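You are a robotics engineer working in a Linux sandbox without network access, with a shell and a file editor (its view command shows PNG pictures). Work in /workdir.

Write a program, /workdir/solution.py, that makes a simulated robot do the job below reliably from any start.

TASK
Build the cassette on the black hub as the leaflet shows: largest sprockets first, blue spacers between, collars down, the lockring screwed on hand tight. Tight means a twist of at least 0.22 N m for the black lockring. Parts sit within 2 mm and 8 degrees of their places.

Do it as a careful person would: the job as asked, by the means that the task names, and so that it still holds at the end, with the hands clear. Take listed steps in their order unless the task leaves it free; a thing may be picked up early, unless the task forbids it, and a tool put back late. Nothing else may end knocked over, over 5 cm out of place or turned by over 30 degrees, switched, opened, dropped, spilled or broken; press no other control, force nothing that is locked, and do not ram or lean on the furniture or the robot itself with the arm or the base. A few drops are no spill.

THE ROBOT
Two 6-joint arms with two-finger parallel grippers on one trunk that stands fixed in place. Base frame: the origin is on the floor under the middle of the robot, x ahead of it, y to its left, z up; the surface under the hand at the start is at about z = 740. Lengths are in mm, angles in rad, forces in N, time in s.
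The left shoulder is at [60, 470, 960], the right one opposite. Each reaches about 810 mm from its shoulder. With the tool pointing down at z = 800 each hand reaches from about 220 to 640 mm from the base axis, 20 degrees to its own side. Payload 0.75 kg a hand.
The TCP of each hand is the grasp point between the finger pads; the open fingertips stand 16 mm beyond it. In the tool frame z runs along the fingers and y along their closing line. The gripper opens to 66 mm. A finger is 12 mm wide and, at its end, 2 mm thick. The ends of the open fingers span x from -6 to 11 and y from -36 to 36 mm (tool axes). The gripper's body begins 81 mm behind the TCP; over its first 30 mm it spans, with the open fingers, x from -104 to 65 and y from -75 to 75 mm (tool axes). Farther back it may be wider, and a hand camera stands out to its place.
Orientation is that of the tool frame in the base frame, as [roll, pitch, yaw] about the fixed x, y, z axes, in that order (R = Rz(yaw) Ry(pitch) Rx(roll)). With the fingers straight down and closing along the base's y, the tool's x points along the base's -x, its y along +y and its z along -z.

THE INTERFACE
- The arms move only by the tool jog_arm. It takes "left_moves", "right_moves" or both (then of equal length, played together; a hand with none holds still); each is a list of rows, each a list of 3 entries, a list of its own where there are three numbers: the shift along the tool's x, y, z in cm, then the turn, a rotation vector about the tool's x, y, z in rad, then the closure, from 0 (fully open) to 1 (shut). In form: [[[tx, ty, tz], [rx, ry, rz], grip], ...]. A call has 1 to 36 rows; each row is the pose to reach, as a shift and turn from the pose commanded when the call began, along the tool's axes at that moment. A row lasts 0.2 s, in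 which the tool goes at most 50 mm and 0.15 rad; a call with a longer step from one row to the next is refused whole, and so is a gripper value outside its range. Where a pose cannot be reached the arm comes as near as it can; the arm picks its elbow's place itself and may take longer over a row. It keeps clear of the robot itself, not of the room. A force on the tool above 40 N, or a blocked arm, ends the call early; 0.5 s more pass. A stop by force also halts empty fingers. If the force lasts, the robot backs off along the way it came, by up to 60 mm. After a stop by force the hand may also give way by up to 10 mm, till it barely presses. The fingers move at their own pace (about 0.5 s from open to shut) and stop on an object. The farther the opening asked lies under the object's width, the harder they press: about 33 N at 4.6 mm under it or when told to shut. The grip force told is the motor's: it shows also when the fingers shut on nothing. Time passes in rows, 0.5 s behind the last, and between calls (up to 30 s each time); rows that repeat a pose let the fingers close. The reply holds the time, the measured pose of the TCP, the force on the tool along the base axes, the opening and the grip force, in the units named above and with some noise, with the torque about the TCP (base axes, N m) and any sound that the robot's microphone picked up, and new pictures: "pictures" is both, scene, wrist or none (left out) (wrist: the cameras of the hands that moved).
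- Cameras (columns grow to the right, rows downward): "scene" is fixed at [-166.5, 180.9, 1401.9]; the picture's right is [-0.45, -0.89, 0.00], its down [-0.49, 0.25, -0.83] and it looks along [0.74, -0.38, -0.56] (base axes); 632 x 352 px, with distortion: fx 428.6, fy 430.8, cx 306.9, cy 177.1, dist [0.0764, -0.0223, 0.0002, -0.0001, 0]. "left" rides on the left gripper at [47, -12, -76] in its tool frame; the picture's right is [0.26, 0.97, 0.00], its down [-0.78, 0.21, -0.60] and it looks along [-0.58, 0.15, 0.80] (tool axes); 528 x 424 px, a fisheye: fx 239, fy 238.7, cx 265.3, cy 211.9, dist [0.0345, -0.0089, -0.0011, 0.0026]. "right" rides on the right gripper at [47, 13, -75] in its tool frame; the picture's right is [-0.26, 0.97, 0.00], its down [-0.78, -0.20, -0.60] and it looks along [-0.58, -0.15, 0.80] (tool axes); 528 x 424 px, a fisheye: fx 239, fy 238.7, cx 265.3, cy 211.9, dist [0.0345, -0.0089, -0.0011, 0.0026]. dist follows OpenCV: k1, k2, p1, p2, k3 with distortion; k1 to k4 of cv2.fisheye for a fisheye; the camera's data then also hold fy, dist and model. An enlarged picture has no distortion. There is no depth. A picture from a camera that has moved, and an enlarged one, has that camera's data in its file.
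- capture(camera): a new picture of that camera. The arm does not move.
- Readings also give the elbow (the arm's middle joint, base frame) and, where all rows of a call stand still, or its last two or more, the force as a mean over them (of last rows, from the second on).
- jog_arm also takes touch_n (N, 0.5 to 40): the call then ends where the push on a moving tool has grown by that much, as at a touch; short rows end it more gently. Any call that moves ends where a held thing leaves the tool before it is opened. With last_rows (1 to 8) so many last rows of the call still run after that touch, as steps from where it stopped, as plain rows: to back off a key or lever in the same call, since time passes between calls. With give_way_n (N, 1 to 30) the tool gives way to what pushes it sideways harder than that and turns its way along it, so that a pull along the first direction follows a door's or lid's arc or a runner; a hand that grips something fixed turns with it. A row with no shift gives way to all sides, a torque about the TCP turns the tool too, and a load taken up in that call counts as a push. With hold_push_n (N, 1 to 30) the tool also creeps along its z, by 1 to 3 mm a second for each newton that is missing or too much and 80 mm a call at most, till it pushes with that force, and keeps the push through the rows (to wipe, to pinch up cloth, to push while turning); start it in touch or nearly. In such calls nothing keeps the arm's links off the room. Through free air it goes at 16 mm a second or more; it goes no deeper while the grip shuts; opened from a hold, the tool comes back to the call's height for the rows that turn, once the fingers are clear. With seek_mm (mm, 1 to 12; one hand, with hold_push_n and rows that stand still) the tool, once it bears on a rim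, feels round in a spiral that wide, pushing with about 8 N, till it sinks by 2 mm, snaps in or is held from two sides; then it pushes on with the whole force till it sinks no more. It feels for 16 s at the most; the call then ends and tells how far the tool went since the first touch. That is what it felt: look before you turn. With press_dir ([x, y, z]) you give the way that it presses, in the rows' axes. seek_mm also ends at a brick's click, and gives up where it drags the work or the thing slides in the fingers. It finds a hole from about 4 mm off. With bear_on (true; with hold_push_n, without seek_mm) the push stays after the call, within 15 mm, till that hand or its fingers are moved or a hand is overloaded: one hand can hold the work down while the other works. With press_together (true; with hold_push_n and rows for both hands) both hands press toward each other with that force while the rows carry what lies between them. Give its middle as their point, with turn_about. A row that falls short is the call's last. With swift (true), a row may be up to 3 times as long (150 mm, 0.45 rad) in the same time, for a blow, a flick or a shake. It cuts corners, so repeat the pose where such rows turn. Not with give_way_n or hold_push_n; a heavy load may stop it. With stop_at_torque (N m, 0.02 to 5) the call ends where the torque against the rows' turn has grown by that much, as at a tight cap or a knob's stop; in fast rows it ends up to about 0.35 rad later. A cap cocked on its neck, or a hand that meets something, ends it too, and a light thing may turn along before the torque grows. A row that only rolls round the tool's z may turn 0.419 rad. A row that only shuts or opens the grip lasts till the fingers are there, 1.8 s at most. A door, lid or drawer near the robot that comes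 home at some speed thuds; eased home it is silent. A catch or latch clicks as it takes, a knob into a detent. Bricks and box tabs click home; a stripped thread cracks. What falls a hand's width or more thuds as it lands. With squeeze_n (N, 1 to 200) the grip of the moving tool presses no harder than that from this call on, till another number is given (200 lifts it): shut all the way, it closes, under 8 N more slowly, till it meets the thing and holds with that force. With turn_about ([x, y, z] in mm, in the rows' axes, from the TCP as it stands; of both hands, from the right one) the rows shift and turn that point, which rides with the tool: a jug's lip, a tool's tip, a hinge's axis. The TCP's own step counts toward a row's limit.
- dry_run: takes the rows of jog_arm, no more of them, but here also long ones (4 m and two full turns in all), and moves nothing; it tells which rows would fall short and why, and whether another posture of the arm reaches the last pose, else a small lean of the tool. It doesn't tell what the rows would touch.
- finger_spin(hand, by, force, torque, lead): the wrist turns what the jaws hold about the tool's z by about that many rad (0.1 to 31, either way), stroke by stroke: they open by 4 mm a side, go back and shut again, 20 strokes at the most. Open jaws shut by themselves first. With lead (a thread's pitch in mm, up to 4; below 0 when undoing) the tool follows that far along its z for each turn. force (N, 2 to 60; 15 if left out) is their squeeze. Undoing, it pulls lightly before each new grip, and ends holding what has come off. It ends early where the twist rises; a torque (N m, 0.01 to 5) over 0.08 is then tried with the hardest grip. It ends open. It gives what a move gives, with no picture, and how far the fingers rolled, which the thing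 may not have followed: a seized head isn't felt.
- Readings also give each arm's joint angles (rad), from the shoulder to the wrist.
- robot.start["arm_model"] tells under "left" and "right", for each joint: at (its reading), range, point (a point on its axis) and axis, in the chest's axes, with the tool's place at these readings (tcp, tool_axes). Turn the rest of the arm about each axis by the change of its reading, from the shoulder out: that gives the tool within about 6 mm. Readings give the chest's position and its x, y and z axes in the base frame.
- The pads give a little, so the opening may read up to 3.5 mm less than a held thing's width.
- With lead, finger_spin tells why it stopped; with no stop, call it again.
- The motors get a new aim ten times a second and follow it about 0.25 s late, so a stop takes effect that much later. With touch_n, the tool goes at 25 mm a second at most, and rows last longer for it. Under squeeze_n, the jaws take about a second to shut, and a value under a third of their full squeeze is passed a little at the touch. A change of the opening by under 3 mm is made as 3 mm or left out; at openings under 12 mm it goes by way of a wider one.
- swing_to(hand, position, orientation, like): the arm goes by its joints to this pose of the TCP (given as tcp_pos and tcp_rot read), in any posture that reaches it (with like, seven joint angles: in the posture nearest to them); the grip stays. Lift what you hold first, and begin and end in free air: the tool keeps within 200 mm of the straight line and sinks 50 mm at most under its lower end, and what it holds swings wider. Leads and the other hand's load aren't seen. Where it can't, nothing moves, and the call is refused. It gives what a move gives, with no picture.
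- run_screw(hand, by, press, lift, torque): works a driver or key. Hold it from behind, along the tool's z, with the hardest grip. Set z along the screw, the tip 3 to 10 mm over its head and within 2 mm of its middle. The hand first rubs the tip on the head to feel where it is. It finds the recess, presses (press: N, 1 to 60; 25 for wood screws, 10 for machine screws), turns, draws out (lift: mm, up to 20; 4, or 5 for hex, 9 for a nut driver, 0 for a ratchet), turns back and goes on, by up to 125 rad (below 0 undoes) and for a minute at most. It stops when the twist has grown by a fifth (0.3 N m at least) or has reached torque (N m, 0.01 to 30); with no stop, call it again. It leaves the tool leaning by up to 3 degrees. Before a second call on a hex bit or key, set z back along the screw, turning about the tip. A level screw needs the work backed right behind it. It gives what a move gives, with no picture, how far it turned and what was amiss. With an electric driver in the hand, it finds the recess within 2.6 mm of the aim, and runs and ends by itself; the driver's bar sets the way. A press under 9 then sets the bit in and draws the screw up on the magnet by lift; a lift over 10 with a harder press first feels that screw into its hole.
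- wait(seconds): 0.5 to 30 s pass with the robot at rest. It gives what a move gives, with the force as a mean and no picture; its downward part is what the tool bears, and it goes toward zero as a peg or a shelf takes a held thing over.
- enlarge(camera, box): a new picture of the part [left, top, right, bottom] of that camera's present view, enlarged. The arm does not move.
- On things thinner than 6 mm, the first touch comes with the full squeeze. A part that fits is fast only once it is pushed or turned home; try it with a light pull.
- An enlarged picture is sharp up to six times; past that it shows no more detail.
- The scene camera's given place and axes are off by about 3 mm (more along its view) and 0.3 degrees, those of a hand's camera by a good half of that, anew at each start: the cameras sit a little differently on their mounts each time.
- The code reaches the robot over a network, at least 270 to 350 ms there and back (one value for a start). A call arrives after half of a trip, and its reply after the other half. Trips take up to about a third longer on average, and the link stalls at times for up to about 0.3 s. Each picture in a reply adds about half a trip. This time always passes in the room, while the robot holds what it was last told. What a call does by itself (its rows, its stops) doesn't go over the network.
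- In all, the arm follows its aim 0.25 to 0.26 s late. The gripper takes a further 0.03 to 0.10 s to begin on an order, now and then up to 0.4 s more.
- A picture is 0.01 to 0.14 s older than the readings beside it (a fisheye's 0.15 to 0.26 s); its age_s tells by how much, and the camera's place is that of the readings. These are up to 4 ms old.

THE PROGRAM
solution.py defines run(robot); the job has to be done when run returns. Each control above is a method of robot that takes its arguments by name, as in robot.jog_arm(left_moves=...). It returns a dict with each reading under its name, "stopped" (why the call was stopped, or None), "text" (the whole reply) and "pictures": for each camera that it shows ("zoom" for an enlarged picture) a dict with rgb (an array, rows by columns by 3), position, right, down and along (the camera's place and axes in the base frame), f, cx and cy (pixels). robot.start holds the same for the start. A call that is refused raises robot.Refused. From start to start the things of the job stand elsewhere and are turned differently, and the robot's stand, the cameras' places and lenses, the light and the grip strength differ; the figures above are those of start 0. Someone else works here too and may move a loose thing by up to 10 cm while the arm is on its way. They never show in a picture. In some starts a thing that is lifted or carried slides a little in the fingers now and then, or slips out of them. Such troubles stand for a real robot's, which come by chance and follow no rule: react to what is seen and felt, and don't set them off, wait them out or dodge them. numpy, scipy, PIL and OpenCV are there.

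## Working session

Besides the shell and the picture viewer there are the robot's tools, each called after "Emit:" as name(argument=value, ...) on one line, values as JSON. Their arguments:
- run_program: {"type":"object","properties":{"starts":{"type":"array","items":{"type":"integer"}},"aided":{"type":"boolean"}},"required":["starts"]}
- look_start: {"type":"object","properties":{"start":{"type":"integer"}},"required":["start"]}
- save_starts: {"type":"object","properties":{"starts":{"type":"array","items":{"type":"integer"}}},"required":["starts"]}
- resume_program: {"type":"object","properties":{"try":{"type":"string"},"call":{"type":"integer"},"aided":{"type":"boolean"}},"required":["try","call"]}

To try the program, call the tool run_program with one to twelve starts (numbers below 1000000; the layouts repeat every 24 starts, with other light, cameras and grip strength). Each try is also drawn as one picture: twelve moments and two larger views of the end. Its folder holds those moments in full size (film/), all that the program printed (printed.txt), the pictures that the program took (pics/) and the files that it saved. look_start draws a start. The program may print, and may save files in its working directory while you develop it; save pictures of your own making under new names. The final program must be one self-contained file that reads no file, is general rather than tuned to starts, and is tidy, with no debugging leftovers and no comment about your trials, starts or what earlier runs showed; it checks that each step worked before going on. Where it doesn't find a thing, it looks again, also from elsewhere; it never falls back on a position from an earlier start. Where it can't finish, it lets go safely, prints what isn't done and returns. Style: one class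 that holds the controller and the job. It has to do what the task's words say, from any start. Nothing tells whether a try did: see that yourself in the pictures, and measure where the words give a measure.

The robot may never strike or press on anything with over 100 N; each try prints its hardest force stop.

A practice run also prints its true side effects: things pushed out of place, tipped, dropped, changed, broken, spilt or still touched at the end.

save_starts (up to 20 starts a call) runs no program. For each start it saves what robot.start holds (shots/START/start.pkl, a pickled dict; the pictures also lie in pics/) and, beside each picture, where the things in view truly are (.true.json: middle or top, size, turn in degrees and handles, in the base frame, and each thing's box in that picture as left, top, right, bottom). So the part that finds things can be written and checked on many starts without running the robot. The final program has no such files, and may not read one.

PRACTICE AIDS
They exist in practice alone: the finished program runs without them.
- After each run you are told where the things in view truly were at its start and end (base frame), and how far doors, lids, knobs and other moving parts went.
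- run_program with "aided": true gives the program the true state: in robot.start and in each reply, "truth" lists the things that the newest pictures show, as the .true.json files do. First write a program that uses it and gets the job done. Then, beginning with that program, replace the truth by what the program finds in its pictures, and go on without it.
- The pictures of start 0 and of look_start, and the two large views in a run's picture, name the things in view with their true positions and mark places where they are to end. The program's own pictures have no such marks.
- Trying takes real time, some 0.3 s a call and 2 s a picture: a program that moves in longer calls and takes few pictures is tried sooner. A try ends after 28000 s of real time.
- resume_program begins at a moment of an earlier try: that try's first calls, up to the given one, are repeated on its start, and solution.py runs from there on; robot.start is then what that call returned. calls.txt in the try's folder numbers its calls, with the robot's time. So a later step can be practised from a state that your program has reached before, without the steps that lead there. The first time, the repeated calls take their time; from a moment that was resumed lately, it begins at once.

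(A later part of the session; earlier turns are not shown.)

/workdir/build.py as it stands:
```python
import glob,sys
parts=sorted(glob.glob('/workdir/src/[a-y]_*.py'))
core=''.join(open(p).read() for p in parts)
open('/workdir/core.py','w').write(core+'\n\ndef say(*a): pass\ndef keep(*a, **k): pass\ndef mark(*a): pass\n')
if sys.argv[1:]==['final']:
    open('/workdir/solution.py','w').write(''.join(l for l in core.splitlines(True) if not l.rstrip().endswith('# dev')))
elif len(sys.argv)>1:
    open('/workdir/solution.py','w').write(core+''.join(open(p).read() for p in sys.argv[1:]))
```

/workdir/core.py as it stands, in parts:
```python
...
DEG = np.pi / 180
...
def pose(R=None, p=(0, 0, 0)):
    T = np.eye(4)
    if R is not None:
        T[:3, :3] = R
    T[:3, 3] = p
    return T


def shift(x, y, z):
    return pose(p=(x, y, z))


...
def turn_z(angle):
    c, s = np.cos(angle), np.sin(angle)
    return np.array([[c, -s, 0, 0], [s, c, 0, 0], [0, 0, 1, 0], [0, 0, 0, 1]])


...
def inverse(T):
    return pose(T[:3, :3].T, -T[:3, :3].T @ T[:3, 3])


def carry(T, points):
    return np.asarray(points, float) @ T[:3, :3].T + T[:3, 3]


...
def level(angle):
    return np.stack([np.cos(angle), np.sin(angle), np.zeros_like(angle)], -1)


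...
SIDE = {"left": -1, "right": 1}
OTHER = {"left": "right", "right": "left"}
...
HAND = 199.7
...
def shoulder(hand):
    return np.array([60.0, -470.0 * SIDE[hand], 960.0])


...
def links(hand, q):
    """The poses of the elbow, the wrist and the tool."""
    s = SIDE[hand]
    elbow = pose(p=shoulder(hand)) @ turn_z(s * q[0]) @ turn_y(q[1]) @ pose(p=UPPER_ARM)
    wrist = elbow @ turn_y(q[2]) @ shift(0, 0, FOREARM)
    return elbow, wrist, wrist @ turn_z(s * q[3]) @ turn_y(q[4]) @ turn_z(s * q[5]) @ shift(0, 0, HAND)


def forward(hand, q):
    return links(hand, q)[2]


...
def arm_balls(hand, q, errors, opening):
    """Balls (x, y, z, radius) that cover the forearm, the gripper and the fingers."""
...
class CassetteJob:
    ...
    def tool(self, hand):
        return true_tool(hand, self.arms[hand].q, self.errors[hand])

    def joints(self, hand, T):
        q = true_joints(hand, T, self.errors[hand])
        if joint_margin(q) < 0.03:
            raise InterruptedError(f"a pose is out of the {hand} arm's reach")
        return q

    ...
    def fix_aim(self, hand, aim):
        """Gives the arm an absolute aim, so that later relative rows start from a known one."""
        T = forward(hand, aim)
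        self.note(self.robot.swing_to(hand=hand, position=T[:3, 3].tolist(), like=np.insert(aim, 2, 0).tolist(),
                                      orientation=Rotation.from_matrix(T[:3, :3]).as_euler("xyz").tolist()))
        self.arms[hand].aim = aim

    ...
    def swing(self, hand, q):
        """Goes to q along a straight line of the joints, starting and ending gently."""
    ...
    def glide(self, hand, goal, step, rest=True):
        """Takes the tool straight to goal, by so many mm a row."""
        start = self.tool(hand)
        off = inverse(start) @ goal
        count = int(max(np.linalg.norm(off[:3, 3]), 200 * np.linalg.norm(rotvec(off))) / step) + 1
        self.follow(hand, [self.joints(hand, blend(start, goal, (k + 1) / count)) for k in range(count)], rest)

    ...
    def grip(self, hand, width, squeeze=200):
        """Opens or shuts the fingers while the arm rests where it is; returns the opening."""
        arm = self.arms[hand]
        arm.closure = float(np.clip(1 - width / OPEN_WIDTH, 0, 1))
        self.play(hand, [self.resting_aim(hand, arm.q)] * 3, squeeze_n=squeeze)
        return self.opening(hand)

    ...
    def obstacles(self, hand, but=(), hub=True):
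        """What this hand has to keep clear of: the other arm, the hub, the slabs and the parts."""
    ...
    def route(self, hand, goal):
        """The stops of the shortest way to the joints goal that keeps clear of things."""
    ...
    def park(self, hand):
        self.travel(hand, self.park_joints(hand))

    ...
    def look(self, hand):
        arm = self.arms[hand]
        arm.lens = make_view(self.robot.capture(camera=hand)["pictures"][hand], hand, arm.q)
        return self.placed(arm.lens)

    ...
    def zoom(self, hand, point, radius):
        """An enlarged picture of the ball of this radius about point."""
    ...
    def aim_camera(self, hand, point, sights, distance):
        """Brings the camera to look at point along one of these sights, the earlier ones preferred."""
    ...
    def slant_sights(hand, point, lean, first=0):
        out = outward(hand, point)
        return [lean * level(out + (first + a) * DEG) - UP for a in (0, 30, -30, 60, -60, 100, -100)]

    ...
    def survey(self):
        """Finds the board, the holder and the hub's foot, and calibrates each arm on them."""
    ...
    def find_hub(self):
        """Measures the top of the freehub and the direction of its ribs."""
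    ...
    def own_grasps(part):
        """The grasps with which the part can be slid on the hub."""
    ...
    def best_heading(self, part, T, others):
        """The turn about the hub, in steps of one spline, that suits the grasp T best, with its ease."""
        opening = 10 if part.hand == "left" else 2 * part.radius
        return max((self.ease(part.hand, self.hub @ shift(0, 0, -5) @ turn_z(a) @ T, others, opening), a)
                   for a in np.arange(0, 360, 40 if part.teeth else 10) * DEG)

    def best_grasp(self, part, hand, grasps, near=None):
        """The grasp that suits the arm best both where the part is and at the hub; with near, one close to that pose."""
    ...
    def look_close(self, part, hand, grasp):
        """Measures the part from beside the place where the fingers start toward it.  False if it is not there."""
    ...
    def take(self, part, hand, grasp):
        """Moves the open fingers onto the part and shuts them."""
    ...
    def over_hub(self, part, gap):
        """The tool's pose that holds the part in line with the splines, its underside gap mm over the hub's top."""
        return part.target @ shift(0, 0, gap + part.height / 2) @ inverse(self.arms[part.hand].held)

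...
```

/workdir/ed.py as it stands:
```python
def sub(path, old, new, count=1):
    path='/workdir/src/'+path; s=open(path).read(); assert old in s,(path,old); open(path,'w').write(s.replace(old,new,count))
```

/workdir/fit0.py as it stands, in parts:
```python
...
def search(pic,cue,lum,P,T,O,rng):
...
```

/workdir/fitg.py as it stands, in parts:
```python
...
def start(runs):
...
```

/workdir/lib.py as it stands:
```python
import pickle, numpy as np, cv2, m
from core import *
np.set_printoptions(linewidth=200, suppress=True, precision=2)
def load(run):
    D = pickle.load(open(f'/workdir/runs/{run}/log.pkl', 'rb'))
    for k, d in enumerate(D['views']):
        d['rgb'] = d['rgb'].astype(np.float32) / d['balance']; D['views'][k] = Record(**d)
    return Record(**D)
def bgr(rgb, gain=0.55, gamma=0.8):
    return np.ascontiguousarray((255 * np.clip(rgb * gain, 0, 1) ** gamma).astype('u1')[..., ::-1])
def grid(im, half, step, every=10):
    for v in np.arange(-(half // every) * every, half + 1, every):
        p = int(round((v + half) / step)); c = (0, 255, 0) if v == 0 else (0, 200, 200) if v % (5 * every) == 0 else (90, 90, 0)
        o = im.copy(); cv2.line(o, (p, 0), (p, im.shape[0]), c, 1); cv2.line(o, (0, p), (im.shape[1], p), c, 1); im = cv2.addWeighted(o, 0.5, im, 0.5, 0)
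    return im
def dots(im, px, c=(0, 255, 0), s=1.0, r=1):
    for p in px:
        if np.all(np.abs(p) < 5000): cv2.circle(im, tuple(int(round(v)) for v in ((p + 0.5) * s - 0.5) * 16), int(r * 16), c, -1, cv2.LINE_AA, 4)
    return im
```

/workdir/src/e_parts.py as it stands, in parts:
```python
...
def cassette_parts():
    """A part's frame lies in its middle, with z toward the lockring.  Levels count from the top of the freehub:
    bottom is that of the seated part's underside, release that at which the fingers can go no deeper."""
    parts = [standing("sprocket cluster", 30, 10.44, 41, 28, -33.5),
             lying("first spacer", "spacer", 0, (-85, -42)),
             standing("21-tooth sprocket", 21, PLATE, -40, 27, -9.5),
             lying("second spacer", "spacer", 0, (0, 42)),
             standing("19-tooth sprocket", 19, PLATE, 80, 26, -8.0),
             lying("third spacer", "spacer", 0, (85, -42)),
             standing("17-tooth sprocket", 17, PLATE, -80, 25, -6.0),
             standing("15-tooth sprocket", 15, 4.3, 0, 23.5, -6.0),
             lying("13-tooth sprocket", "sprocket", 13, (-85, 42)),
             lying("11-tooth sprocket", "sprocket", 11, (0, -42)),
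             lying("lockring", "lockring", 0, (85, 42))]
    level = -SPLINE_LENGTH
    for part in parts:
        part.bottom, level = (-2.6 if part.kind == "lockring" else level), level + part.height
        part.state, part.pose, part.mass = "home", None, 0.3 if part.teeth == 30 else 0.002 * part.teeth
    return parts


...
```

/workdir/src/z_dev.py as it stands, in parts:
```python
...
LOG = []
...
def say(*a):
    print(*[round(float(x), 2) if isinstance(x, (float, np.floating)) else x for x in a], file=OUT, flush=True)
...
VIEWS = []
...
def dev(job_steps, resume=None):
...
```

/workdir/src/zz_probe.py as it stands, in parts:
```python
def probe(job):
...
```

```bash
cd /workdir && cat > x4.py <<'E'
from lib import *
import re,glob
out=pickle.load(open('runs/029_start6/probe.pkl','rb'))
bad=[];good=[]
for hand,path,text in out:
    m_=re.search(r'\(row (\d+): ([^;]*);',text)
    if 'every row' in text: good+=[(hand,q) for q in path[6:]]
    elif m_:
        k=int(m_.group(1))-1; good+=[(hand,q) for q in path[6:k]]
        if 'body' in m_.group(2): bad.append((hand,path[k]))
        else: print(m_.group(2))
def desc(hand,q):
    e,w,t=links(hand,q); return e[:3,3],w[:3,3],t[:3,3],t[:3,2]
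for hand,q in sorted(bad,key=lambda b:desc(*b)[1][2]):
    e,w,t,z=desc(hand,q); print(hand,'q0',round(q[0]/DEG),'elbow',np.round(e),'wrist',np.round(w),'r',round(np.hypot(*w[:2])),'tcp',np.round(t),'roll',round(q[5]/DEG))
print()
for hand,path,text in out:
    if 'every row' in text:
        e,w,t,z=desc(hand,path[-1]); print('ok',hand,np.round(e),np.round(w),round(np.hypot(*w[:2])),np.round(t))
pickle.dump((good,bad),open('v/trunk.pkl','wb'))
q=np.array([73.5,38.3,93.9,-76.3,40.4,-68.5])*DEG; print(desc('left',q))
E
python3 x4.py
```

```text
joint 6 at its end (1 is at the shoulder)
joint 6 at its end (1 is at the shoulder)
joint 6 at its end (1 is at the shoulder)
joint 6 at its end (1 is at the shoulder)
joint 6 at its end (1 is at the shoulder)
left q0 73 elbow [ 128.  249. 1160.] wrist [189.  46. 948.] r 195 tcp [328. 152. 850.] roll -74
left q0 71 elbow [ 141.  235. 1138.] wrist [217.  14. 950.] r 217 tcp [ 44. -55. 878.] roll 0
left q0 73 elbow [ 132.  233. 1140.] wrist [204.  -1. 968.] r 204 tcp [279.  97. 811.] roll -47
right q0 73 elbow [ 132. -233. 1140.] wrist [204.   1. 968.] r 204 tcp [279. -97. 811.] roll -47
left q0 83 elbow [  89.  231. 1148.] wrist [120. -18. 984.] r 121 tcp [212. -80. 818.] roll 113
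right q0 83 elbow [  89. -231. 1148.] wrist [120.  18. 984.] r 121 tcp [212.  80. 818.] roll 113
left q0 59 elbow [ 166.  294. 1186.] wrist [282. 101. 988.] r 299 tcp [196.  40. 818.] roll -12
left q0 77 elbow [ 123.  199. 1087.] wrist [ 187.  -81. 1002.] r 204 tcp [ 183. -130.  808.] roll -105
right q0 77 elbow [ 123. -199. 1087.] wrist [ 187.   81. 1002.] r 204 tcp [183. 130. 808.] roll -105
left q0 69 elbow [ 149.  238. 1138.] wrist [ 247.  -16. 1013.] r 247 tcp [197. -82. 831.] roll -28
left q0 101 elbow [  12.  221. 1130.] wrist [ -41.  -51. 1015.] r 66 tcp [-180.  -59.  871.] roll -84
left q0 79 elbow [ 107.  228. 1141.] wrist [ 161.  -50. 1041.] r 169 tcp [155.  29. 858.] roll 111
right q0 79 elbow [ 107. -228. 1141.] wrist [ 161.   50. 1041.] r 169 tcp [155. -29. 858.] roll 111
left q0 97 elbow [  33.  248. 1169.] wrist [  -1.  -29. 1058.] r 29 tcp [-177.  -39.  963.] roll 74
left q0 95 elbow [  50.  350. 1241.] wrist [  24.   53. 1207.] r 58 tcp [-175.   39. 1186.] roll 70
left q0 101 elbow [  37.  353. 1242.] wrist [ -20.   60. 1266.] r 63 tcp [-179.  -59. 1253.] roll 117
left q0 99 elbow [  50.  408. 1259.] wrist [   4.  117. 1314.] r 117 tcp [-171.   28. 1280.] roll 21

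ok left [  19.  290. 1204.] [ -31.   76. 1000.] 82 [158.  98. 940.]
ok left [  23.  308. 1217.] [ -44.   20. 1270.] 48 [ -41. -151. 1167.]
ok left [  18.  289. 1203.] [ -49.   -1. 1239.] 49 [-134.  -38. 1062.]
ok left [  33.  353. 1241.] [ -29.   84. 1123.] 89 [-86.  24. 941.]
ok left [  19.  291. 1205.] [ -46.   11. 1120.] 47 [-162.  -88.  992.]
ok left [  52.  434. 1264.] [ -15.  144. 1227.] 145 [-191.  184. 1142.]
ok left [  36.  366. 1247.] [ -22.  114. 1398.] 116 [-135.    9. 1271.]
ok left [  35.  363. 1246.] [ -29.   84. 1335.] 89 [-129.   26. 1172.]
ok left [  56.  455. 1265.] [ -10.  165. 1307.] 166 [-204.  181. 1260.]
ok left [   9.  250. 1167.] [ -57.  -36. 1110.] 68 [-185. -134.  992.]
ok left [  53.  441. 1264.] [ -14.  149. 1244.] 150 [  99.   10. 1156.]
ok left [   8.  243. 1158.] [ -59.  -46. 1111.] 75 [ -62. -204.  989.]
ok left [  25.  318. 1223.] [ -41.   34. 1296.] 53 [-138.  -95. 1180.]
ok left [  31.  343. 1237.] [ -36.   53. 1203.] 64 [ 129.   45. 1090.]
ok left [  37.  372. 1249.] [ -22.  113. 1388.] 115 [  88.  -13. 1279.]
ok left [  48.  417. 1261.] [ -16.  140. 1356.] 141 [   4.   19. 1198.]
ok left [  29.  335. 1233.] [ -35.   56. 1324.] 67 [  47. -120. 1279.]
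ok left [  52.  436. 1264.] [ -13.  154. 1343.] 154 [  44.  -35. 1310.]
ok left [   5.  233. 1146.] [ -60.  -52. 1080.] 80 [ -39. -168.  919.]
ok left [  27.  328. 1229.] [ -28.   91. 1053.] 95 [-86. 168. 879.]
ok left [  19.  293. 1206.] [ -46.    9. 1277.] 47 [ -51.  -28. 1081.]
ok left [  34.  356. 1243.] [ -24.  106. 1087.] 109 [122. 135. 954.]
ok left [  23.  310. 1218.] [ -44.   18. 1199.] 48 [ -69. -129. 1066.]
ok right [  19. -290. 1204.] [ -31.  -76. 1000.] 82 [158. -98. 940.]
ok right [  23. -308. 1217.] [ -44.  -20. 1270.] 48 [ -41.  151. 1167.]
ok right [  18. -289. 1203.] [ -49.    1. 1239.] 49 [-134.   38. 1062.]
ok right [  33. -353. 1241.] [ -29.  -84. 1123.] 89 [-86. -24. 941.]
ok right [  19. -291. 1205.] [ -46.  -11. 1120.] 47 [-162.   88.  992.]
(array([ 126.07,  246.95, 1158.56]), array([189.19,  33.86, 957.04]), array([335.91, -18.7 , 832.18]), array([ 0.73, -0.26, -0.63]))
```

```bash
cd /workdir && cat > x5.py <<'E'
from lib import *
import glob
good,bad=pickle.load(open('v/trunk.pkl','rb'))
bad=[b for b in bad if forward(*b)[0,3]>0]+[('left',np.array([74.2,39.,93.,-76.3,40.4,-68.5])*DEG)]
for r in sorted(glob.glob('runs/02[78]*')):
    if 'start6' in r: continue
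    D=pickle.load(open(r+'/log.pkl','rb'))
    for n,k,rep in D['log']:
        for h in SIDE:
            if h+'_joint angles' in rep: good.append((h,np.delete(rep[h+'_joint angles'],2)))
Z=np.zeros(20)
def model(name,h,q):
    if name=='balls': return arm_balls(h,q,Z,66)
    T=forward(h,q); e=links(h,q)[0][:3,3]; w=carry(T,(0,0,-HAND))
    if name=='axis': return np.array([[*carry(T,(0,0,z)),0] for z in np.linspace(-200,0,11)])
    return np.array([[*carry(T,(0,0,z)),0] for z in np.linspace(-200,-name,11)])
for name in ('balls','axis',40,80):
    G=[model(name,*g) for g in good]; B=[model(name,*b) for b in bad]; G=np.array(G); B=np.array(B); res=[]
    for X in range(100,330,10):
        for Zt in range(700,900,10):
            for Y in (100,150,200,600):
                def gap(A):
                    d=np.stack([A[...,0]-X,A[...,2]-Zt,np.abs(A[...,1])-Y]); return (np.linalg.norm(np.maximum(d,0),axis=0)+np.minimum(d.max(0),0)-A[...,3]).min(1)
                b,g=gap(B),gap(G); res.append((round(b.max()-g.min(),1),X,Zt,Y,np.round(b)))
    for r in sorted(res,key=lambda r:r[0])[:4]: print(name,r)
E
python3 x5.py
```

```text
balls (np.float64(0.7), 190, 850, 100, array([-36., -20., -21., -33., -24., -26., -19., -21., -36., -20., -21., -33., -30.]))
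balls (np.float64(0.9), 180, 840, 100, array([-24., -10., -11., -23., -22., -16.,  -9., -16., -24., -10., -11., -23., -20.]))
balls (np.float64(1.1), 170, 830, 100, array([-10.,  -0.,   0., -12., -12.,  -6.,   1.,  -6., -10.,  -0.,   0., -12., -10.]))
balls (np.float64(1.6), 160, 820, 100, array([ 4., 13., 13.,  2.,  1.,  6., 11.,  4.,  4., 13., 13.,  2.,  2.]))
axis (np.float64(51.4), 240, 890, 100, array([  2., -32., -32.,  11.,  19., -44., -12., -25.,   2., -32., -32.,  11.,  16.]))
axis (np.float64(51.7), 250, 890, 100, array([ -1., -32., -32.,  11.,  12., -54., -12., -25.,  -1., -32., -32.,  11.,   8.]))
axis (np.float64(51.7), 250, 890, 150, array([ -1., -32., -47., -29.,  12., -54., -12., -53.,  -1., -32., -47., -29.,   8.]))
axis (np.float64(53.5), 240, 890, 150, array([  2., -32., -39., -29.,  19., -44., -12., -43.,   2., -32., -39., -29.,  16.]))
40 (np.float64(43.4), 260, 850, 100, array([ 4., 45.,  1., 21., 42.,  2., 43., 18.,  4., 45.,  1., 21., 31.]))
40 (np.float64(43.4), 260, 860, 100, array([-2., 35., -9., 17., 34., -8., 33.,  8., -2., 35., -9., 17., 24.]))
40 (np.float64(43.4), 260, 870, 100, array([ -2.,  25., -19.,  15.,  25., -18.,  23.,  -2.,  -2.,  25., -19.,  15.,  17.]))
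40 (np.float64(43.4), 270, 860, 100, array([-6., 35., -9., 17., 30., -8., 33.,  8., -6., 35., -9., 17., 17.]))
80 (np.float64(40.0), 140, 700, 100, array([205., 232., 188., 191., 231., 207., 207., 218., 205., 232., 188., 191., 224.]))
80 (np.float64(40.0), 140, 700, 150, array([205., 232., 188., 191., 231., 207., 207., 218., 205., 232., 188., 191., 224.]))
80 (np.float64(40.0), 140, 700, 200, array([205., 232., 188., 191., 231., 207., 207., 218., 205., 232., 188., 191., 224.]))
80 (np.float64(40.0), 140, 700, 600, array([205., 232., 188., 191., 231., 207., 207., 218., 205., 232., 188., 191., 224.]))
```

```bash
cd /workdir && python3 show.py 440 028_start2:close 028_start4:close
```

```text
20
```

View /workdir/v/m.png

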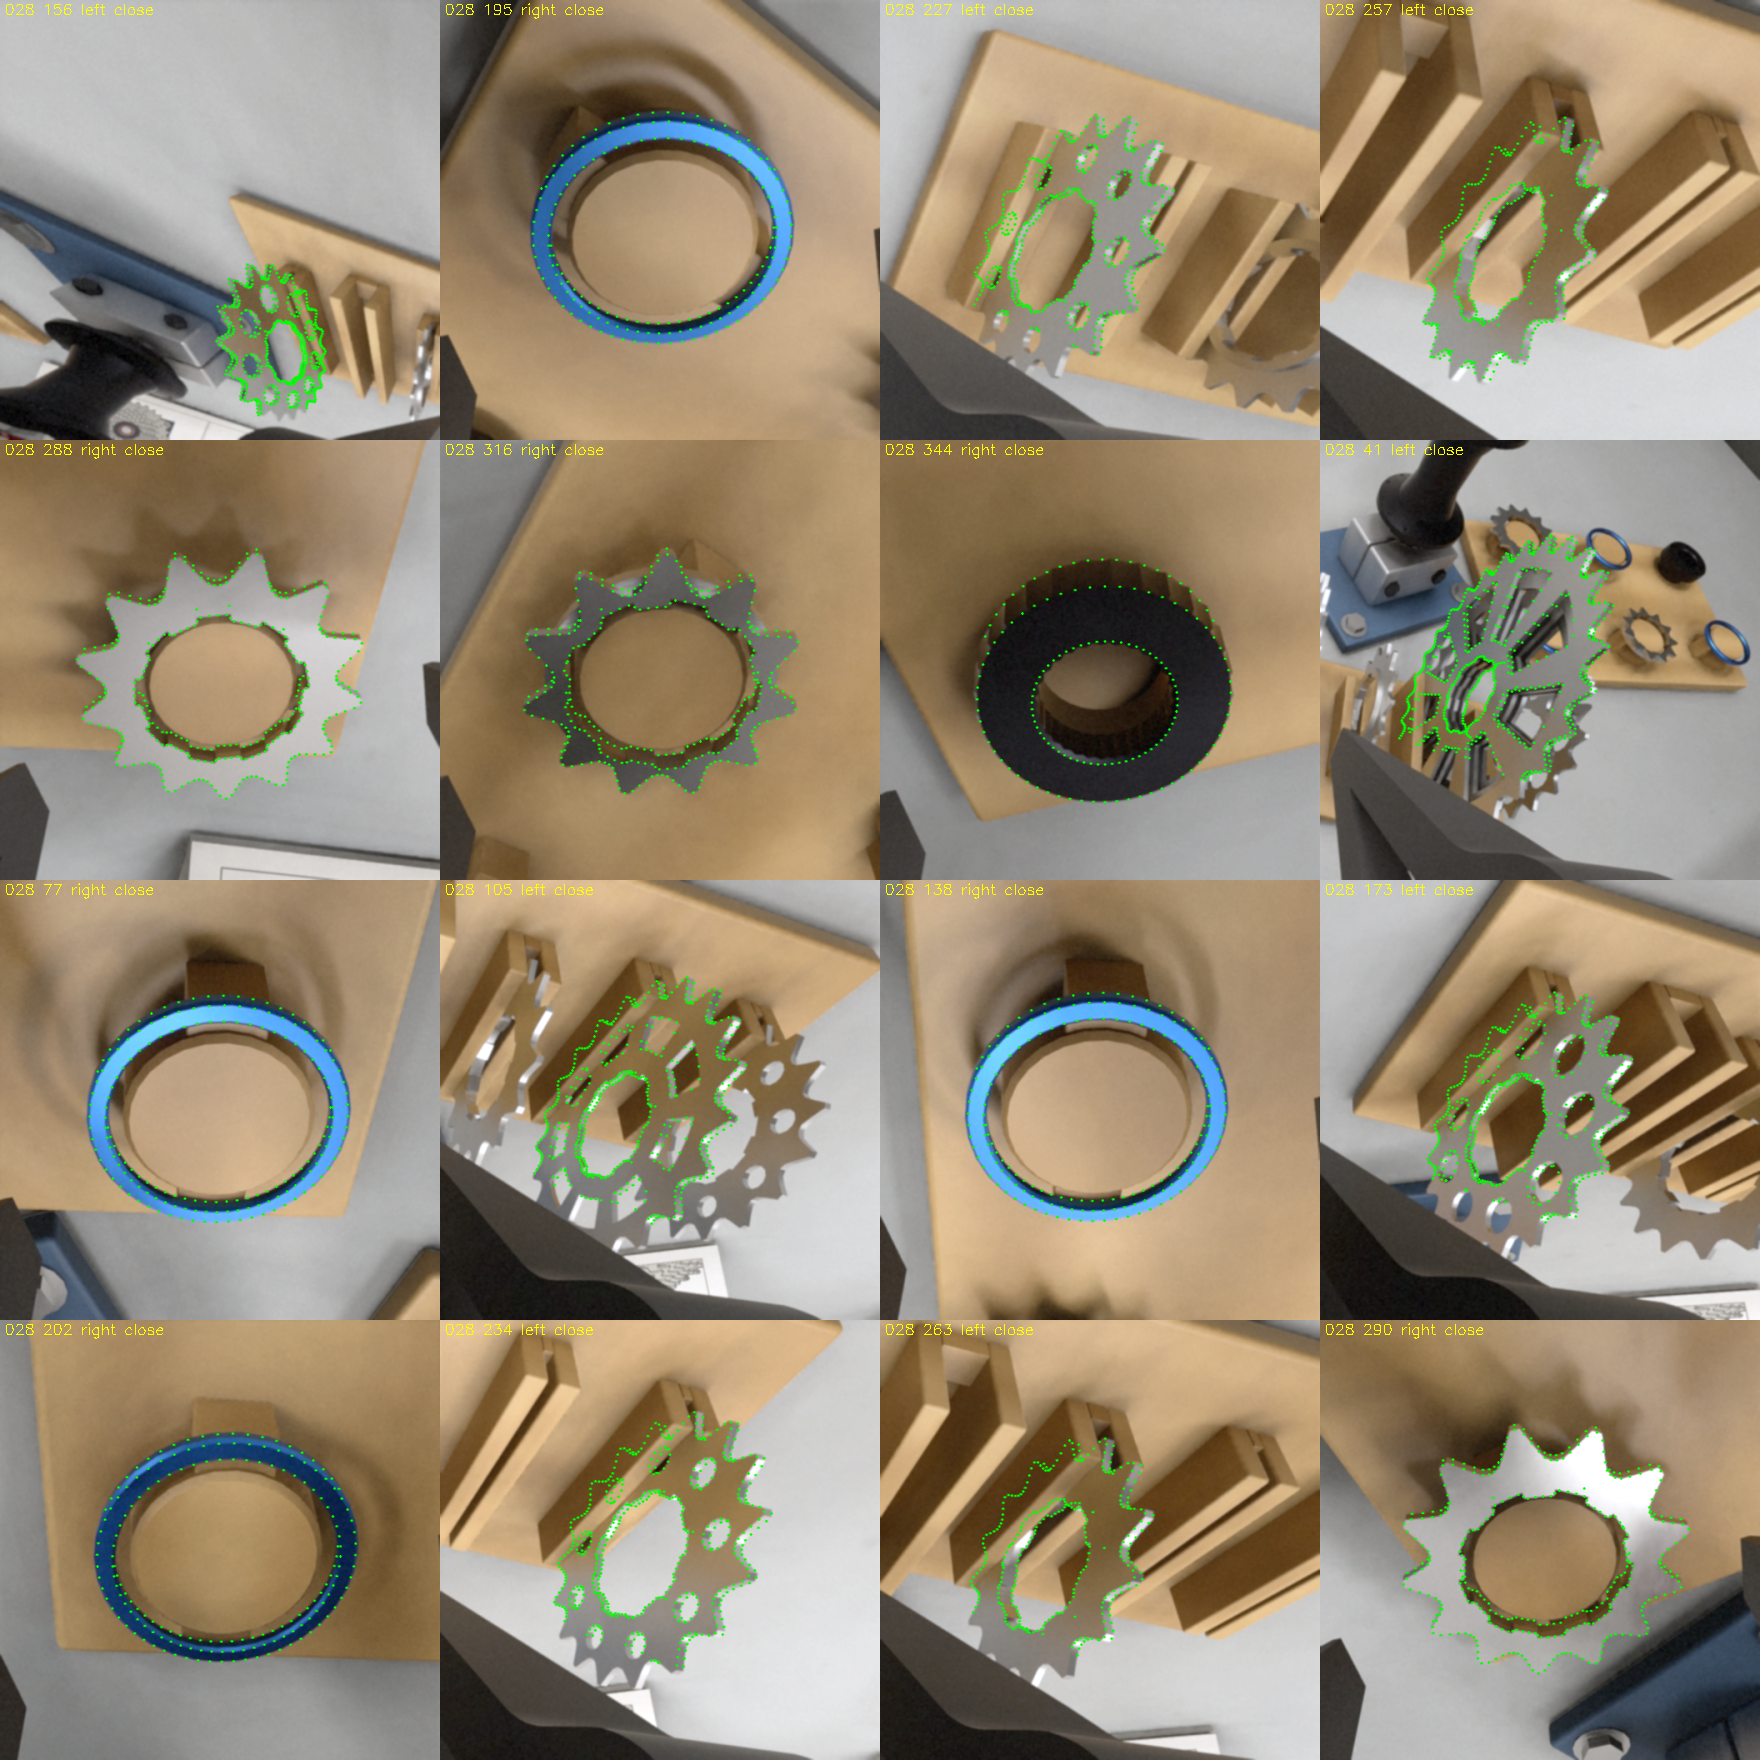

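```bash
cd /workdir && python3 - <<'E'
from ed import sub
sub('e_parts.py','''    for part in parts:
        x, y = (slab_pose''','''    boxes.append([0, 0, 0, 175, 110, 835])
    for part in parts:
        x, y = (slab_pose''')
E
cat > src/zz_probe.py <<'E'
TRUE={'sprocket cluster':'sprocket cluster','21-tooth sprocket':'twenty-one-tooth sprocket','19-tooth sprocket':'nineteen-tooth sprocket','17-tooth sprocket':'seventeen-tooth sprocket','15-tooth sprocket':'fifteen-tooth sprocket','13-tooth sprocket':'thirteen-tooth sprocket','11-tooth sprocket':'eleven-tooth sprocket','lockring':'black lockring'}
def probe(job):
    rng=np.random.default_rng(int(job.robot.start['left_tcp_pos'][0]*10))
    for hand in SIDE: job.fix_aim(hand, job.arms[hand].q)
    job.survey(); job.find_hub()
    for part in job.parts:
      try:
        hand=part.hand; arm=job.arms[hand]; job.park(OTHER[hand])
        grasp=job.best_grasp(part,hand,job.own_grasps(part)); planned=part.pose@grasp.T; job.grip(hand,grasp.spread)
        if not job.look_close(part,hand,grasp): say('not seen',part.name); continue
        job.take(part,hand,job.best_grasp(part,hand,job.own_grasps(part),near=planned))
        early=rng.random()<0.5
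        try:
            job.glide(hand,shift(0,0,rng.uniform(20,55) if early else 55)@job.tool(hand),6)
            if not early:
                e,part.heading=job.best_heading(part,inverse(arm.held),job.obstacles(hand,hub=False)); part.target=job.hub@turn_z(part.heading)
                way=job.route(hand,job.joints(hand,job.over_hub(part,26))); u=rng.uniform(0.15,0.9)*len(way)
                for q in way[:int(u)]: job.swing(hand,q)
                job.swing(hand,arm.q+(way[int(u)]-arm.q)*(u%1))
            part.pose=job.tool(hand)@arm.held; arm.load=None; job.grip(hand,66)
        except InterruptedError as e: say('TROUBLE',e)
        say('## drop',part.name,early,part.pose[:3,3]); part.state='lost'
        job.glide(hand,shift(0,0,25)@job.tool(hand),8); job.park(hand)
        point=np.r_[part.pose[:2,3],755]
        eye=min(SIDE,key=lambda h:np.linalg.norm(point-shoulder(h)))
        job.aim_camera(eye,point,job.slant_sights(eye,point,0.45),280)
        job.look(eye); things=LOG[-1][2]['truth']; things=things['things'] if isinstance(things,dict) else things
        mine=[t for t in things if t['name']==TRUE.get(part.name,'blue spacer')]
        if part.kind=='spacer': mine=[t for t in mine if all(np.linalg.norm(np.array(t['centre'])+job.hub[:3,3]-(510,-105,897.5)-p.pose[:3,3])>9 for p in job.parts if p.kind=='spacer' and p.state in('home','found'))]
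        say('truth',mine); VIEWS[-1].update(tag='wide',part=part.name,truth=mine,drop=part.pose)
        if not mine: continue
        c=np.array(mine[0]['centre'])+job.hub[:3,3]-(510,-105,897.5)
        others=[(p.name,p.state,p.pose) for p in job.parts]
        at=np.r_[c[:2]+rng.uniform(-28,28,2),760]
        job.zoom(eye,at,part.radius+50); VIEWS[-1].update(tag='far',part=part.name,truth=mine[0],centre=c,at=at,others=others)
        at=np.r_[c[:2]+(part.radius+55)*level(rng.uniform(0,6.3))[:2],760]
        job.zoom(eye,at,part.radius+50); VIEWS[-1].update(tag='miss',part=part.name,truth=mine[0],centre=c,at=at,others=others)
        job.aim_camera(eye,c,job.slant_sights(eye,c,0.75,first=50*rng.choice([-1,1])),170)
        job.zoom(eye,c,part.radius+14); VIEWS[-1].update(tag='near',part=part.name,truth=mine[0],centre=c,others=others)
        part.state='found'; part.pose=pose(p=c)
      except (InterruptedError,job.robot.Refused) as e: say('TROUBLE',e)
run=dev(probe)
E
python3 build.py src/z_dev.py src/zz_probe.py
```

```text
(no output)
```

Emit:
run_program(starts=[7,8,11,12], aided=true)

```text
start 7: the program ran to its end; ended at 607 s after 270 calls; force stops 0; side effects: none; picture: runs/030_start7/film.png
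truly, at the start (base frame, mm): sprocket cluster middle [495.0, 50.0, 812.0], turned 78.0 degrees; blue spacer middle [465.0, -273.0, 763.0], turned -86.0 degrees; twenty-one-tooth sprocket middle [511.0, 130.0, 794.0], turned -12.0 degrees; blue spacer middle [476.0, -443.0, 763.0], turned -86.0 degrees; nineteen-tooth sprocket middle [485.0, 13.0, 790.0], turned -12.0 degrees; blue spacer middle [554.0, -352.0, 763.0], turned -86.0 degrees; seventeen-tooth sprocket middle [520.0, 169.0, 786.0], turned -12.0 degrees; fifteen-tooth sprocket middle [504.0, 91.0, 782.0], turned -102.0 degrees; thirteen-tooth sprocket middle [549.0, -268.0, 764.0], turned -86.0 degrees; eleven-tooth sprocket middle [470.0, -358.0, 764.0], turned -86.0 degrees; black lockring middle [560.0, -437.0, 757.0], turned -86.0 degrees; sprocket holder middle [504.0, 90.0, 759.0], turned -102.0 degrees
truly, at the end (base frame, mm):

start 8: the program ran to its end; ended at 545 s after 240 calls; force stops 0; side effects: none; picture: runs/030_start8/film.png
truly, at the start (base frame, mm): sprocket cluster middle [486.0, 50.0, 812.0], turned 96.0 degrees; blue spacer middle [455.0, -238.0, 763.0], turned -92.0 degrees; twenty-one-tooth sprocket middle [475.0, 130.0, 794.0], turned 6.0 degrees; blue spacer middle [449.0, -408.0, 763.0], turned -92.0 degrees; nineteen-tooth sprocket middle [488.0, 11.0, 790.0], turned 6.0 degrees; blue spacer middle [536.0, -326.0, 763.0], turned -92.0 degrees; seventeen-tooth sprocket middle [472.0, 170.0, 786.0], turned 6.0 degrees; fifteen-tooth sprocket middle [481.0, 91.0, 782.0], turned -84.0 degrees; thirteen-tooth sprocket middle [539.0, -241.0, 764.0], turned -92.0 degrees; eleven-tooth sprocket middle [452.0, -323.0, 764.0], turned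 -92.0 degrees; black lockring middle [533.0, -411.0, 757.0], turned -92.0 degrees; sprocket holder middle [481.0, 90.0, 759.0], turned -84.0 degrees
truly, at the end (base frame, mm):

start 11: the program ran to its end; ended at 615 s after 266 calls; force stops 0; side effects: none; picture: runs/030_start11/film.png
truly, at the start (base frame, mm): sprocket cluster middle [489.0, 45.0, 812.0], turned 98.0 degrees; blue spacer middle [478.0, -219.0, 763.0], turned -106.0 degrees; twenty-one-tooth sprocket middle [476.0, 125.0, 794.0], turned 8.0 degrees; blue spacer middle [430.0, -382.0, 763.0], turned -106.0 degrees; nineteen-tooth sprocket middle [492.0, 6.0, 790.0], turned 8.0 degrees; blue spacer middle [535.0, -324.0, 763.0], turned -106.0 degrees; seventeen-tooth sprocket middle [471.0, 165.0, 786.0], turned 8.0 degrees; fifteen-tooth sprocket middle [483.0, 86.0, 782.0], turned -82.0 degrees; thirteen-tooth sprocket middle [558.0, -242.0, 764.0], turned -106.0 degrees; eleven-tooth sprocket middle [454.0, -301.0, 764.0], turned -106.0 degrees; black lockring middle [511.0, -406.0, 757.0], turned -106.0 degrees; sprocket holder middle [483.0, 86.0, 759.0], turned -82.0 degrees; peg board middle [494.0, -312.0, 752.0], turned -106.0 degrees; yellow scrap tray middle [620.0, 290.0, 755.0], turned -90.0 degrees
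truly, at the end (base frame, mm): sprocket cluster middle [613.0, -8.0, 745.0], turned -76.0 degrees; blue spacer middle [526.0, -508.0, 741.0], turned -77.0 degrees; twenty-one-tooth sprocket middle [479.0, 128.0, 794.0], turned -172.0 degrees; blue spacer middle [503.0, -259.0, 751.0], turned -52.0 degrees; nineteen-tooth sprocket middle [651.0, -57.0, 751.0], turned -122.0 degrees; blue spacer middle [535.0, -323.0, 763.0], turned -107.0 degrees; seventeen-tooth sprocket middle [460.0, 210.0, 747.0], turned -74.0 degrees; fifteen-tooth sprocket middle [539.0, 98.0, 750.0], turned -54.0 degrees; thirteen-tooth sprocket middle [545.0, -239.0, 761.0], turned -112.0 degrees; eleven-tooth sprocket middle [454.0, -301.0, 764.0], turned -106.0 degrees; black lockring middle [665.0, -169.0, 747.0], turned -62.0 degrees; peg board middle [494.0, -312.0, 752.0], turned -106.0 degrees; cassette leaflet middle [806.0, -199.0, 873.0], turned -87.0 degrees; sprocket holder middle [482.0, 88.0, 759.0], turned -82.0 degrees; new ratchet ring middle [470.0, 550.0, 744.0], turned -90.0 degrees; black freehub body middle [500.0, 615.0, 760.0], turned -90.0 degrees

start 12: the program ran to its end; ended at 519 s after 223 calls; force stops 0; side effects: none; picture: runs/030_start12/film.png
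truly, at the start (base frame, mm): sprocket cluster middle [424.0, 81.0, 812.0], turned 80.0 degrees; blue spacer middle [424.0, -206.0, 763.0], turned -103.0 degrees; twenty-one-tooth sprocket middle [436.0, 161.0, 794.0], turned -10.0 degrees; blue spacer middle [385.0, -371.0, 763.0], turned -103.0 degrees; nineteen-tooth sprocket middle [415.0, 43.0, 790.0], turned -10.0 degrees; blue spacer middle [486.0, -308.0, 763.0], turned -103.0 degrees; seventeen-tooth sprocket middle [444.0, 201.0, 786.0], turned -10.0 degrees; fifteen-tooth sprocket middle [431.0, 122.0, 782.0], turned -100.0 degrees; thirteen-tooth sprocket middle [506.0, -225.0, 764.0], turned -103.0 degrees; eleven-tooth sprocket middle [405.0, -288.0, 764.0], turned -103.0 degrees; black lockring middle [466.0, -391.0, 757.0], turned -103.0 degrees; sprocket holder middle [431.0, 122.0, 759.0], turned -100.0 degrees; peg board middle [445.0, -298.0, 752.0], turned -103.0 degrees; yellow scrap tray middle [620.0, 290.0, 755.0], turned -90.0 degrees
truly, at the end (base frame, mm):
```

```bash
cd /workdir && for k in 7 8 11 12; do echo == $k; grep -E "## drop|truth|TROUBLE|not seen|CRASH|heard|STOP" runs/030_start$k/dev.txt | sed -E "s/'size': \[[^]]*\], //g; s/, 'box': \[[^]]*\]//g; s/'name': '[^']*', //g" | cut -c1-200; done
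```

```text
== 7
call 50 heard thud
## drop sprocket cluster False [524.63 -56.27 961.64]
truth [{'centre': [638.0, 148.0, 745.0], 'yaw': 106.0, 'tilt': 0, 'foot_top_z': [740.0, 751.0]}]
TROUBLE the right camera has no room to look
call 74 heard thud
## drop first spacer False [ 516.63 -150.63  942.37]
truth [{'centre': [556.0, -201.0, 741.0], 'yaw': -62.0, 'tilt': 180, 'foot_top_z': [740.0, 743.0]}]
call 95 heard thud
## drop 21-tooth sprocket False [519.81 125.46 921.36]
truth [{'centre': [528.0, 130.0, 777.0], 'yaw': -91.0, 'tilt': 36, 'foot_top_z': [747.0, 807.0]}]
## drop second spacer True [ 554.37 -347.84  782.63]
truth [{'centre': [542.0, -352.0, 760.0], 'yaw': -85.0, 'tilt': 26, 'foot_top_z': [750.0, 771.0]}]
call 149 heard thud
## drop 19-tooth sprocket False [525.32 -13.32 944.25]
truth [{'centre': [524.0, -7.0, 760.0], 'yaw': -87.0, 'tilt': 30, 'foot_top_z': [732.0, 789.0]}]
## drop third spacer True [ 477.26 -441.42  783.11]
truth [{'centre': [447.0, -445.0, 754.0], 'yaw': -79.0, 'tilt': 38, 'foot_top_z': [738.0, 770.0]}]
## drop 17-tooth sprocket True [517.21 172.84 831.95]
truth [{'centre': [522.0, 169.0, 786.0], 'yaw': 168.0, 'tilt': 90, 'foot_top_z': [748.0, 823.0]}]
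## drop 15-tooth sprocket True [500.54  93.74 832.93]
truth [{'centre': [515.0, 117.0, 778.0], 'yaw': -116.0, 'tilt': 19, 'foot_top_z': [764.0, 793.0]}]
call 231 heard thud
## drop 13-tooth sprocket False [ 524.83 -123.02  936.44]
truth []
call 250 heard thud
## drop 11-tooth sprocket False [ 523.03 -257.52  946.01]
truth []
## drop lockring False [ 581.28 -363.57  863.87]
truth []
== 8
## drop sprocket cluster True [481.59  41.53 852.62]
truth [{'centre': [484.0, 49.0, 812.0], 'yaw': 114.0, 'tilt': 91, 'foot_top_z': [749.0, 874.0]}]
## drop first spacer True [ 449.98 -245.8   785.09]
truth [{'centre': [454.0, -239.0, 763.0], 'yaw': -92.0, 'tilt': 0, 'foot_top_z': [762.0, 765.0]}]
call 88 heard thud
## drop 21-tooth sprocket False [474.04 114.04 891.14]
truth [{'centre': [473.0, 134.0, 778.0], 'yaw': -79.0, 'tilt': 36, 'foot_top_z': [749.0, 806.0]}]
call 111 heard thud
## drop second spacer False [ 546.84 -232.28  933.62]
truth [{'centre': [582.0, -192.0, 741.0], 'yaw': 6.0, 'tilt': 180, 'foot_top_z': [740.0, 743.0]}]
TROUBLE the fingers missed the 19-tooth sprocket
call 157 heard thud
## drop third spacer False [ 512.11 -283.66  955.12]
truth [{'centre': [516.0, -276.0, 760.0], 'yaw': -34.0, 'tilt': 26, 'foot_top_z': [750.0, 770.0]}]
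not seen 17-tooth sprocket
not seen 15-tooth sprocket
## drop 13-tooth sprocket True [ 532.92 -250.37  793.83]
truth [{'centre': [538.0, -240.0, 764.0], 'yaw': -93.0, 'tilt': 3, 'foot_top_z': [761.0, 768.0]}]
call 213 heard thud
## drop 11-tooth sprocket False [ 511.63 -163.    950.3 ]
truth []
## drop lockring True [ 525.98 -418.57  781.99]
truth []
== 11
## drop sprocket cluster False [531.66 -56.3  952.8 ]
truth [{'centre': [613.0, -8.0, 745.0], 'yaw': -76.0, 'tilt': 180, 'foot_top_z': [740.0, 750.0]}]
TROUBLE the right camera has no room to look
call 73 heard thud
## drop first spacer False [ 514.07 -133.86  943.23]
truth [{'centre': [526.0, -508.0, 741.0], 'yaw': -77.0, 'tilt': 180, 'foot_top_z': [740.0, 743.0]}]
## drop 21-tooth sprocket True [475.17 126.99 823.22]
truth [{'centre': [479.0, 128.0, 794.0], 'yaw': -172.0, 'tilt': 90, 'foot_top_z': [747.0, 840.0]}]
## drop second spacer True [ 535.35 -323.81  811.57]
truth [{'centre': [535.0, -324.0, 763.0], 'yaw': -107.0, 'tilt': 0, 'foot_top_z': [762.0, 765.0]}]
call 140 heard thud
## drop 19-tooth sprocket False [549.05 -60.18 947.63]
truth [{'centre': [651.0, -57.0, 751.0], 'yaw': -122.0, 'tilt': 14, 'foot_top_z': [737.0, 764.0]}]
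TROUBLE the right camera has no room to look
call 159 heard thud
## drop third spacer False [ 504.78 -259.15  957.91]
truth [{'centre': [503.0, -259.0, 751.0], 'yaw': -52.0, 'tilt': 0, 'foot_top_z': [750.0, 753.0]}]
## drop 17-tooth sprocket True [470.45 166.84 832.33]
truth [{'centre': [460.0, 210.0, 747.0], 'yaw': -74.0, 'tilt': 11, 'foot_top_z': [739.0, 756.0]}]
## drop 15-tooth sprocket False [520.24  53.11 884.9 ]
truth [{'centre': [539.0, 98.0, 750.0], 'yaw': -54.0, 'tilt': 19, 'foot_top_z': [734.0, 766.0]}]
## drop 13-tooth sprocket True [ 558.7  -243.08  815.79]
truth [{'centre': [559.0, -242.0, 764.0], 'yaw': -105.0, 'tilt': 0, 'foot_top_z': [762.0, 766.0]}]
## drop 11-tooth sprocket True [ 454.83 -301.1   798.51]
truth [{'centre': [454.0, -301.0, 764.0], 'yaw': -106.0, 'tilt': 0, 'foot_top_z': [762.0, 766.0]}]
call 260 heard thud
## drop lockring False [ 543.68 -203.68  943.59]
truth [{'centre': [665.0, -169.0, 747.0], 'yaw': -62.0, 'tilt': 0, 'foot_top_z': [740.0, 754.0]}]
TROUBLE the right camera has no room to look
== 12
## drop sprocket cluster True [424.16  86.68 849.78]
truth [{'centre': [422.0, 82.0, 812.0], 'yaw': -2.0, 'tilt': 90, 'foot_top_z': [748.0, 875.0]}]
## drop first spacer True [ 426.34 -200.1   785.04]
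truth [{'centre': [424.0, -207.0, 763.0], 'yaw': -103.0, 'tilt': 0, 'foot_top_z': [762.0, 765.0]}]
not seen 21-tooth sprocket
## drop second spacer True [ 489.56 -302.45  790.61]
truth [{'centre': [485.0, -309.0, 763.0], 'yaw': -103.0, 'tilt': 0, 'foot_top_z': [762.0, 765.0]}]
not seen 19-tooth sprocket
## drop third spacer True [ 390.25 -367.15  802.52]
truth [{'centre': [386.0, -371.0, 763.0], 'yaw': -103.0, 'tilt': 0, 'foot_top_z': [762.0, 765.0]}]
call 154 heard thud
## drop 17-tooth sprocket False [443.06 183.66 909.52]
truth [{'centre': [451.0, 226.0, 756.0], 'yaw': -79.0, 'tilt': 26, 'foot_top_z': [736.0, 777.0]}]
not seen 15-tooth sprocket
call 186 heard thud
## drop 13-tooth sprocket False [ 527.38 -134.55  947.87]
truth []
## drop 11-tooth sprocket True [ 408.49 -283.61  802.87]
truth []
## drop lockring False [512.65 -98.43 943.11]
truth []
```

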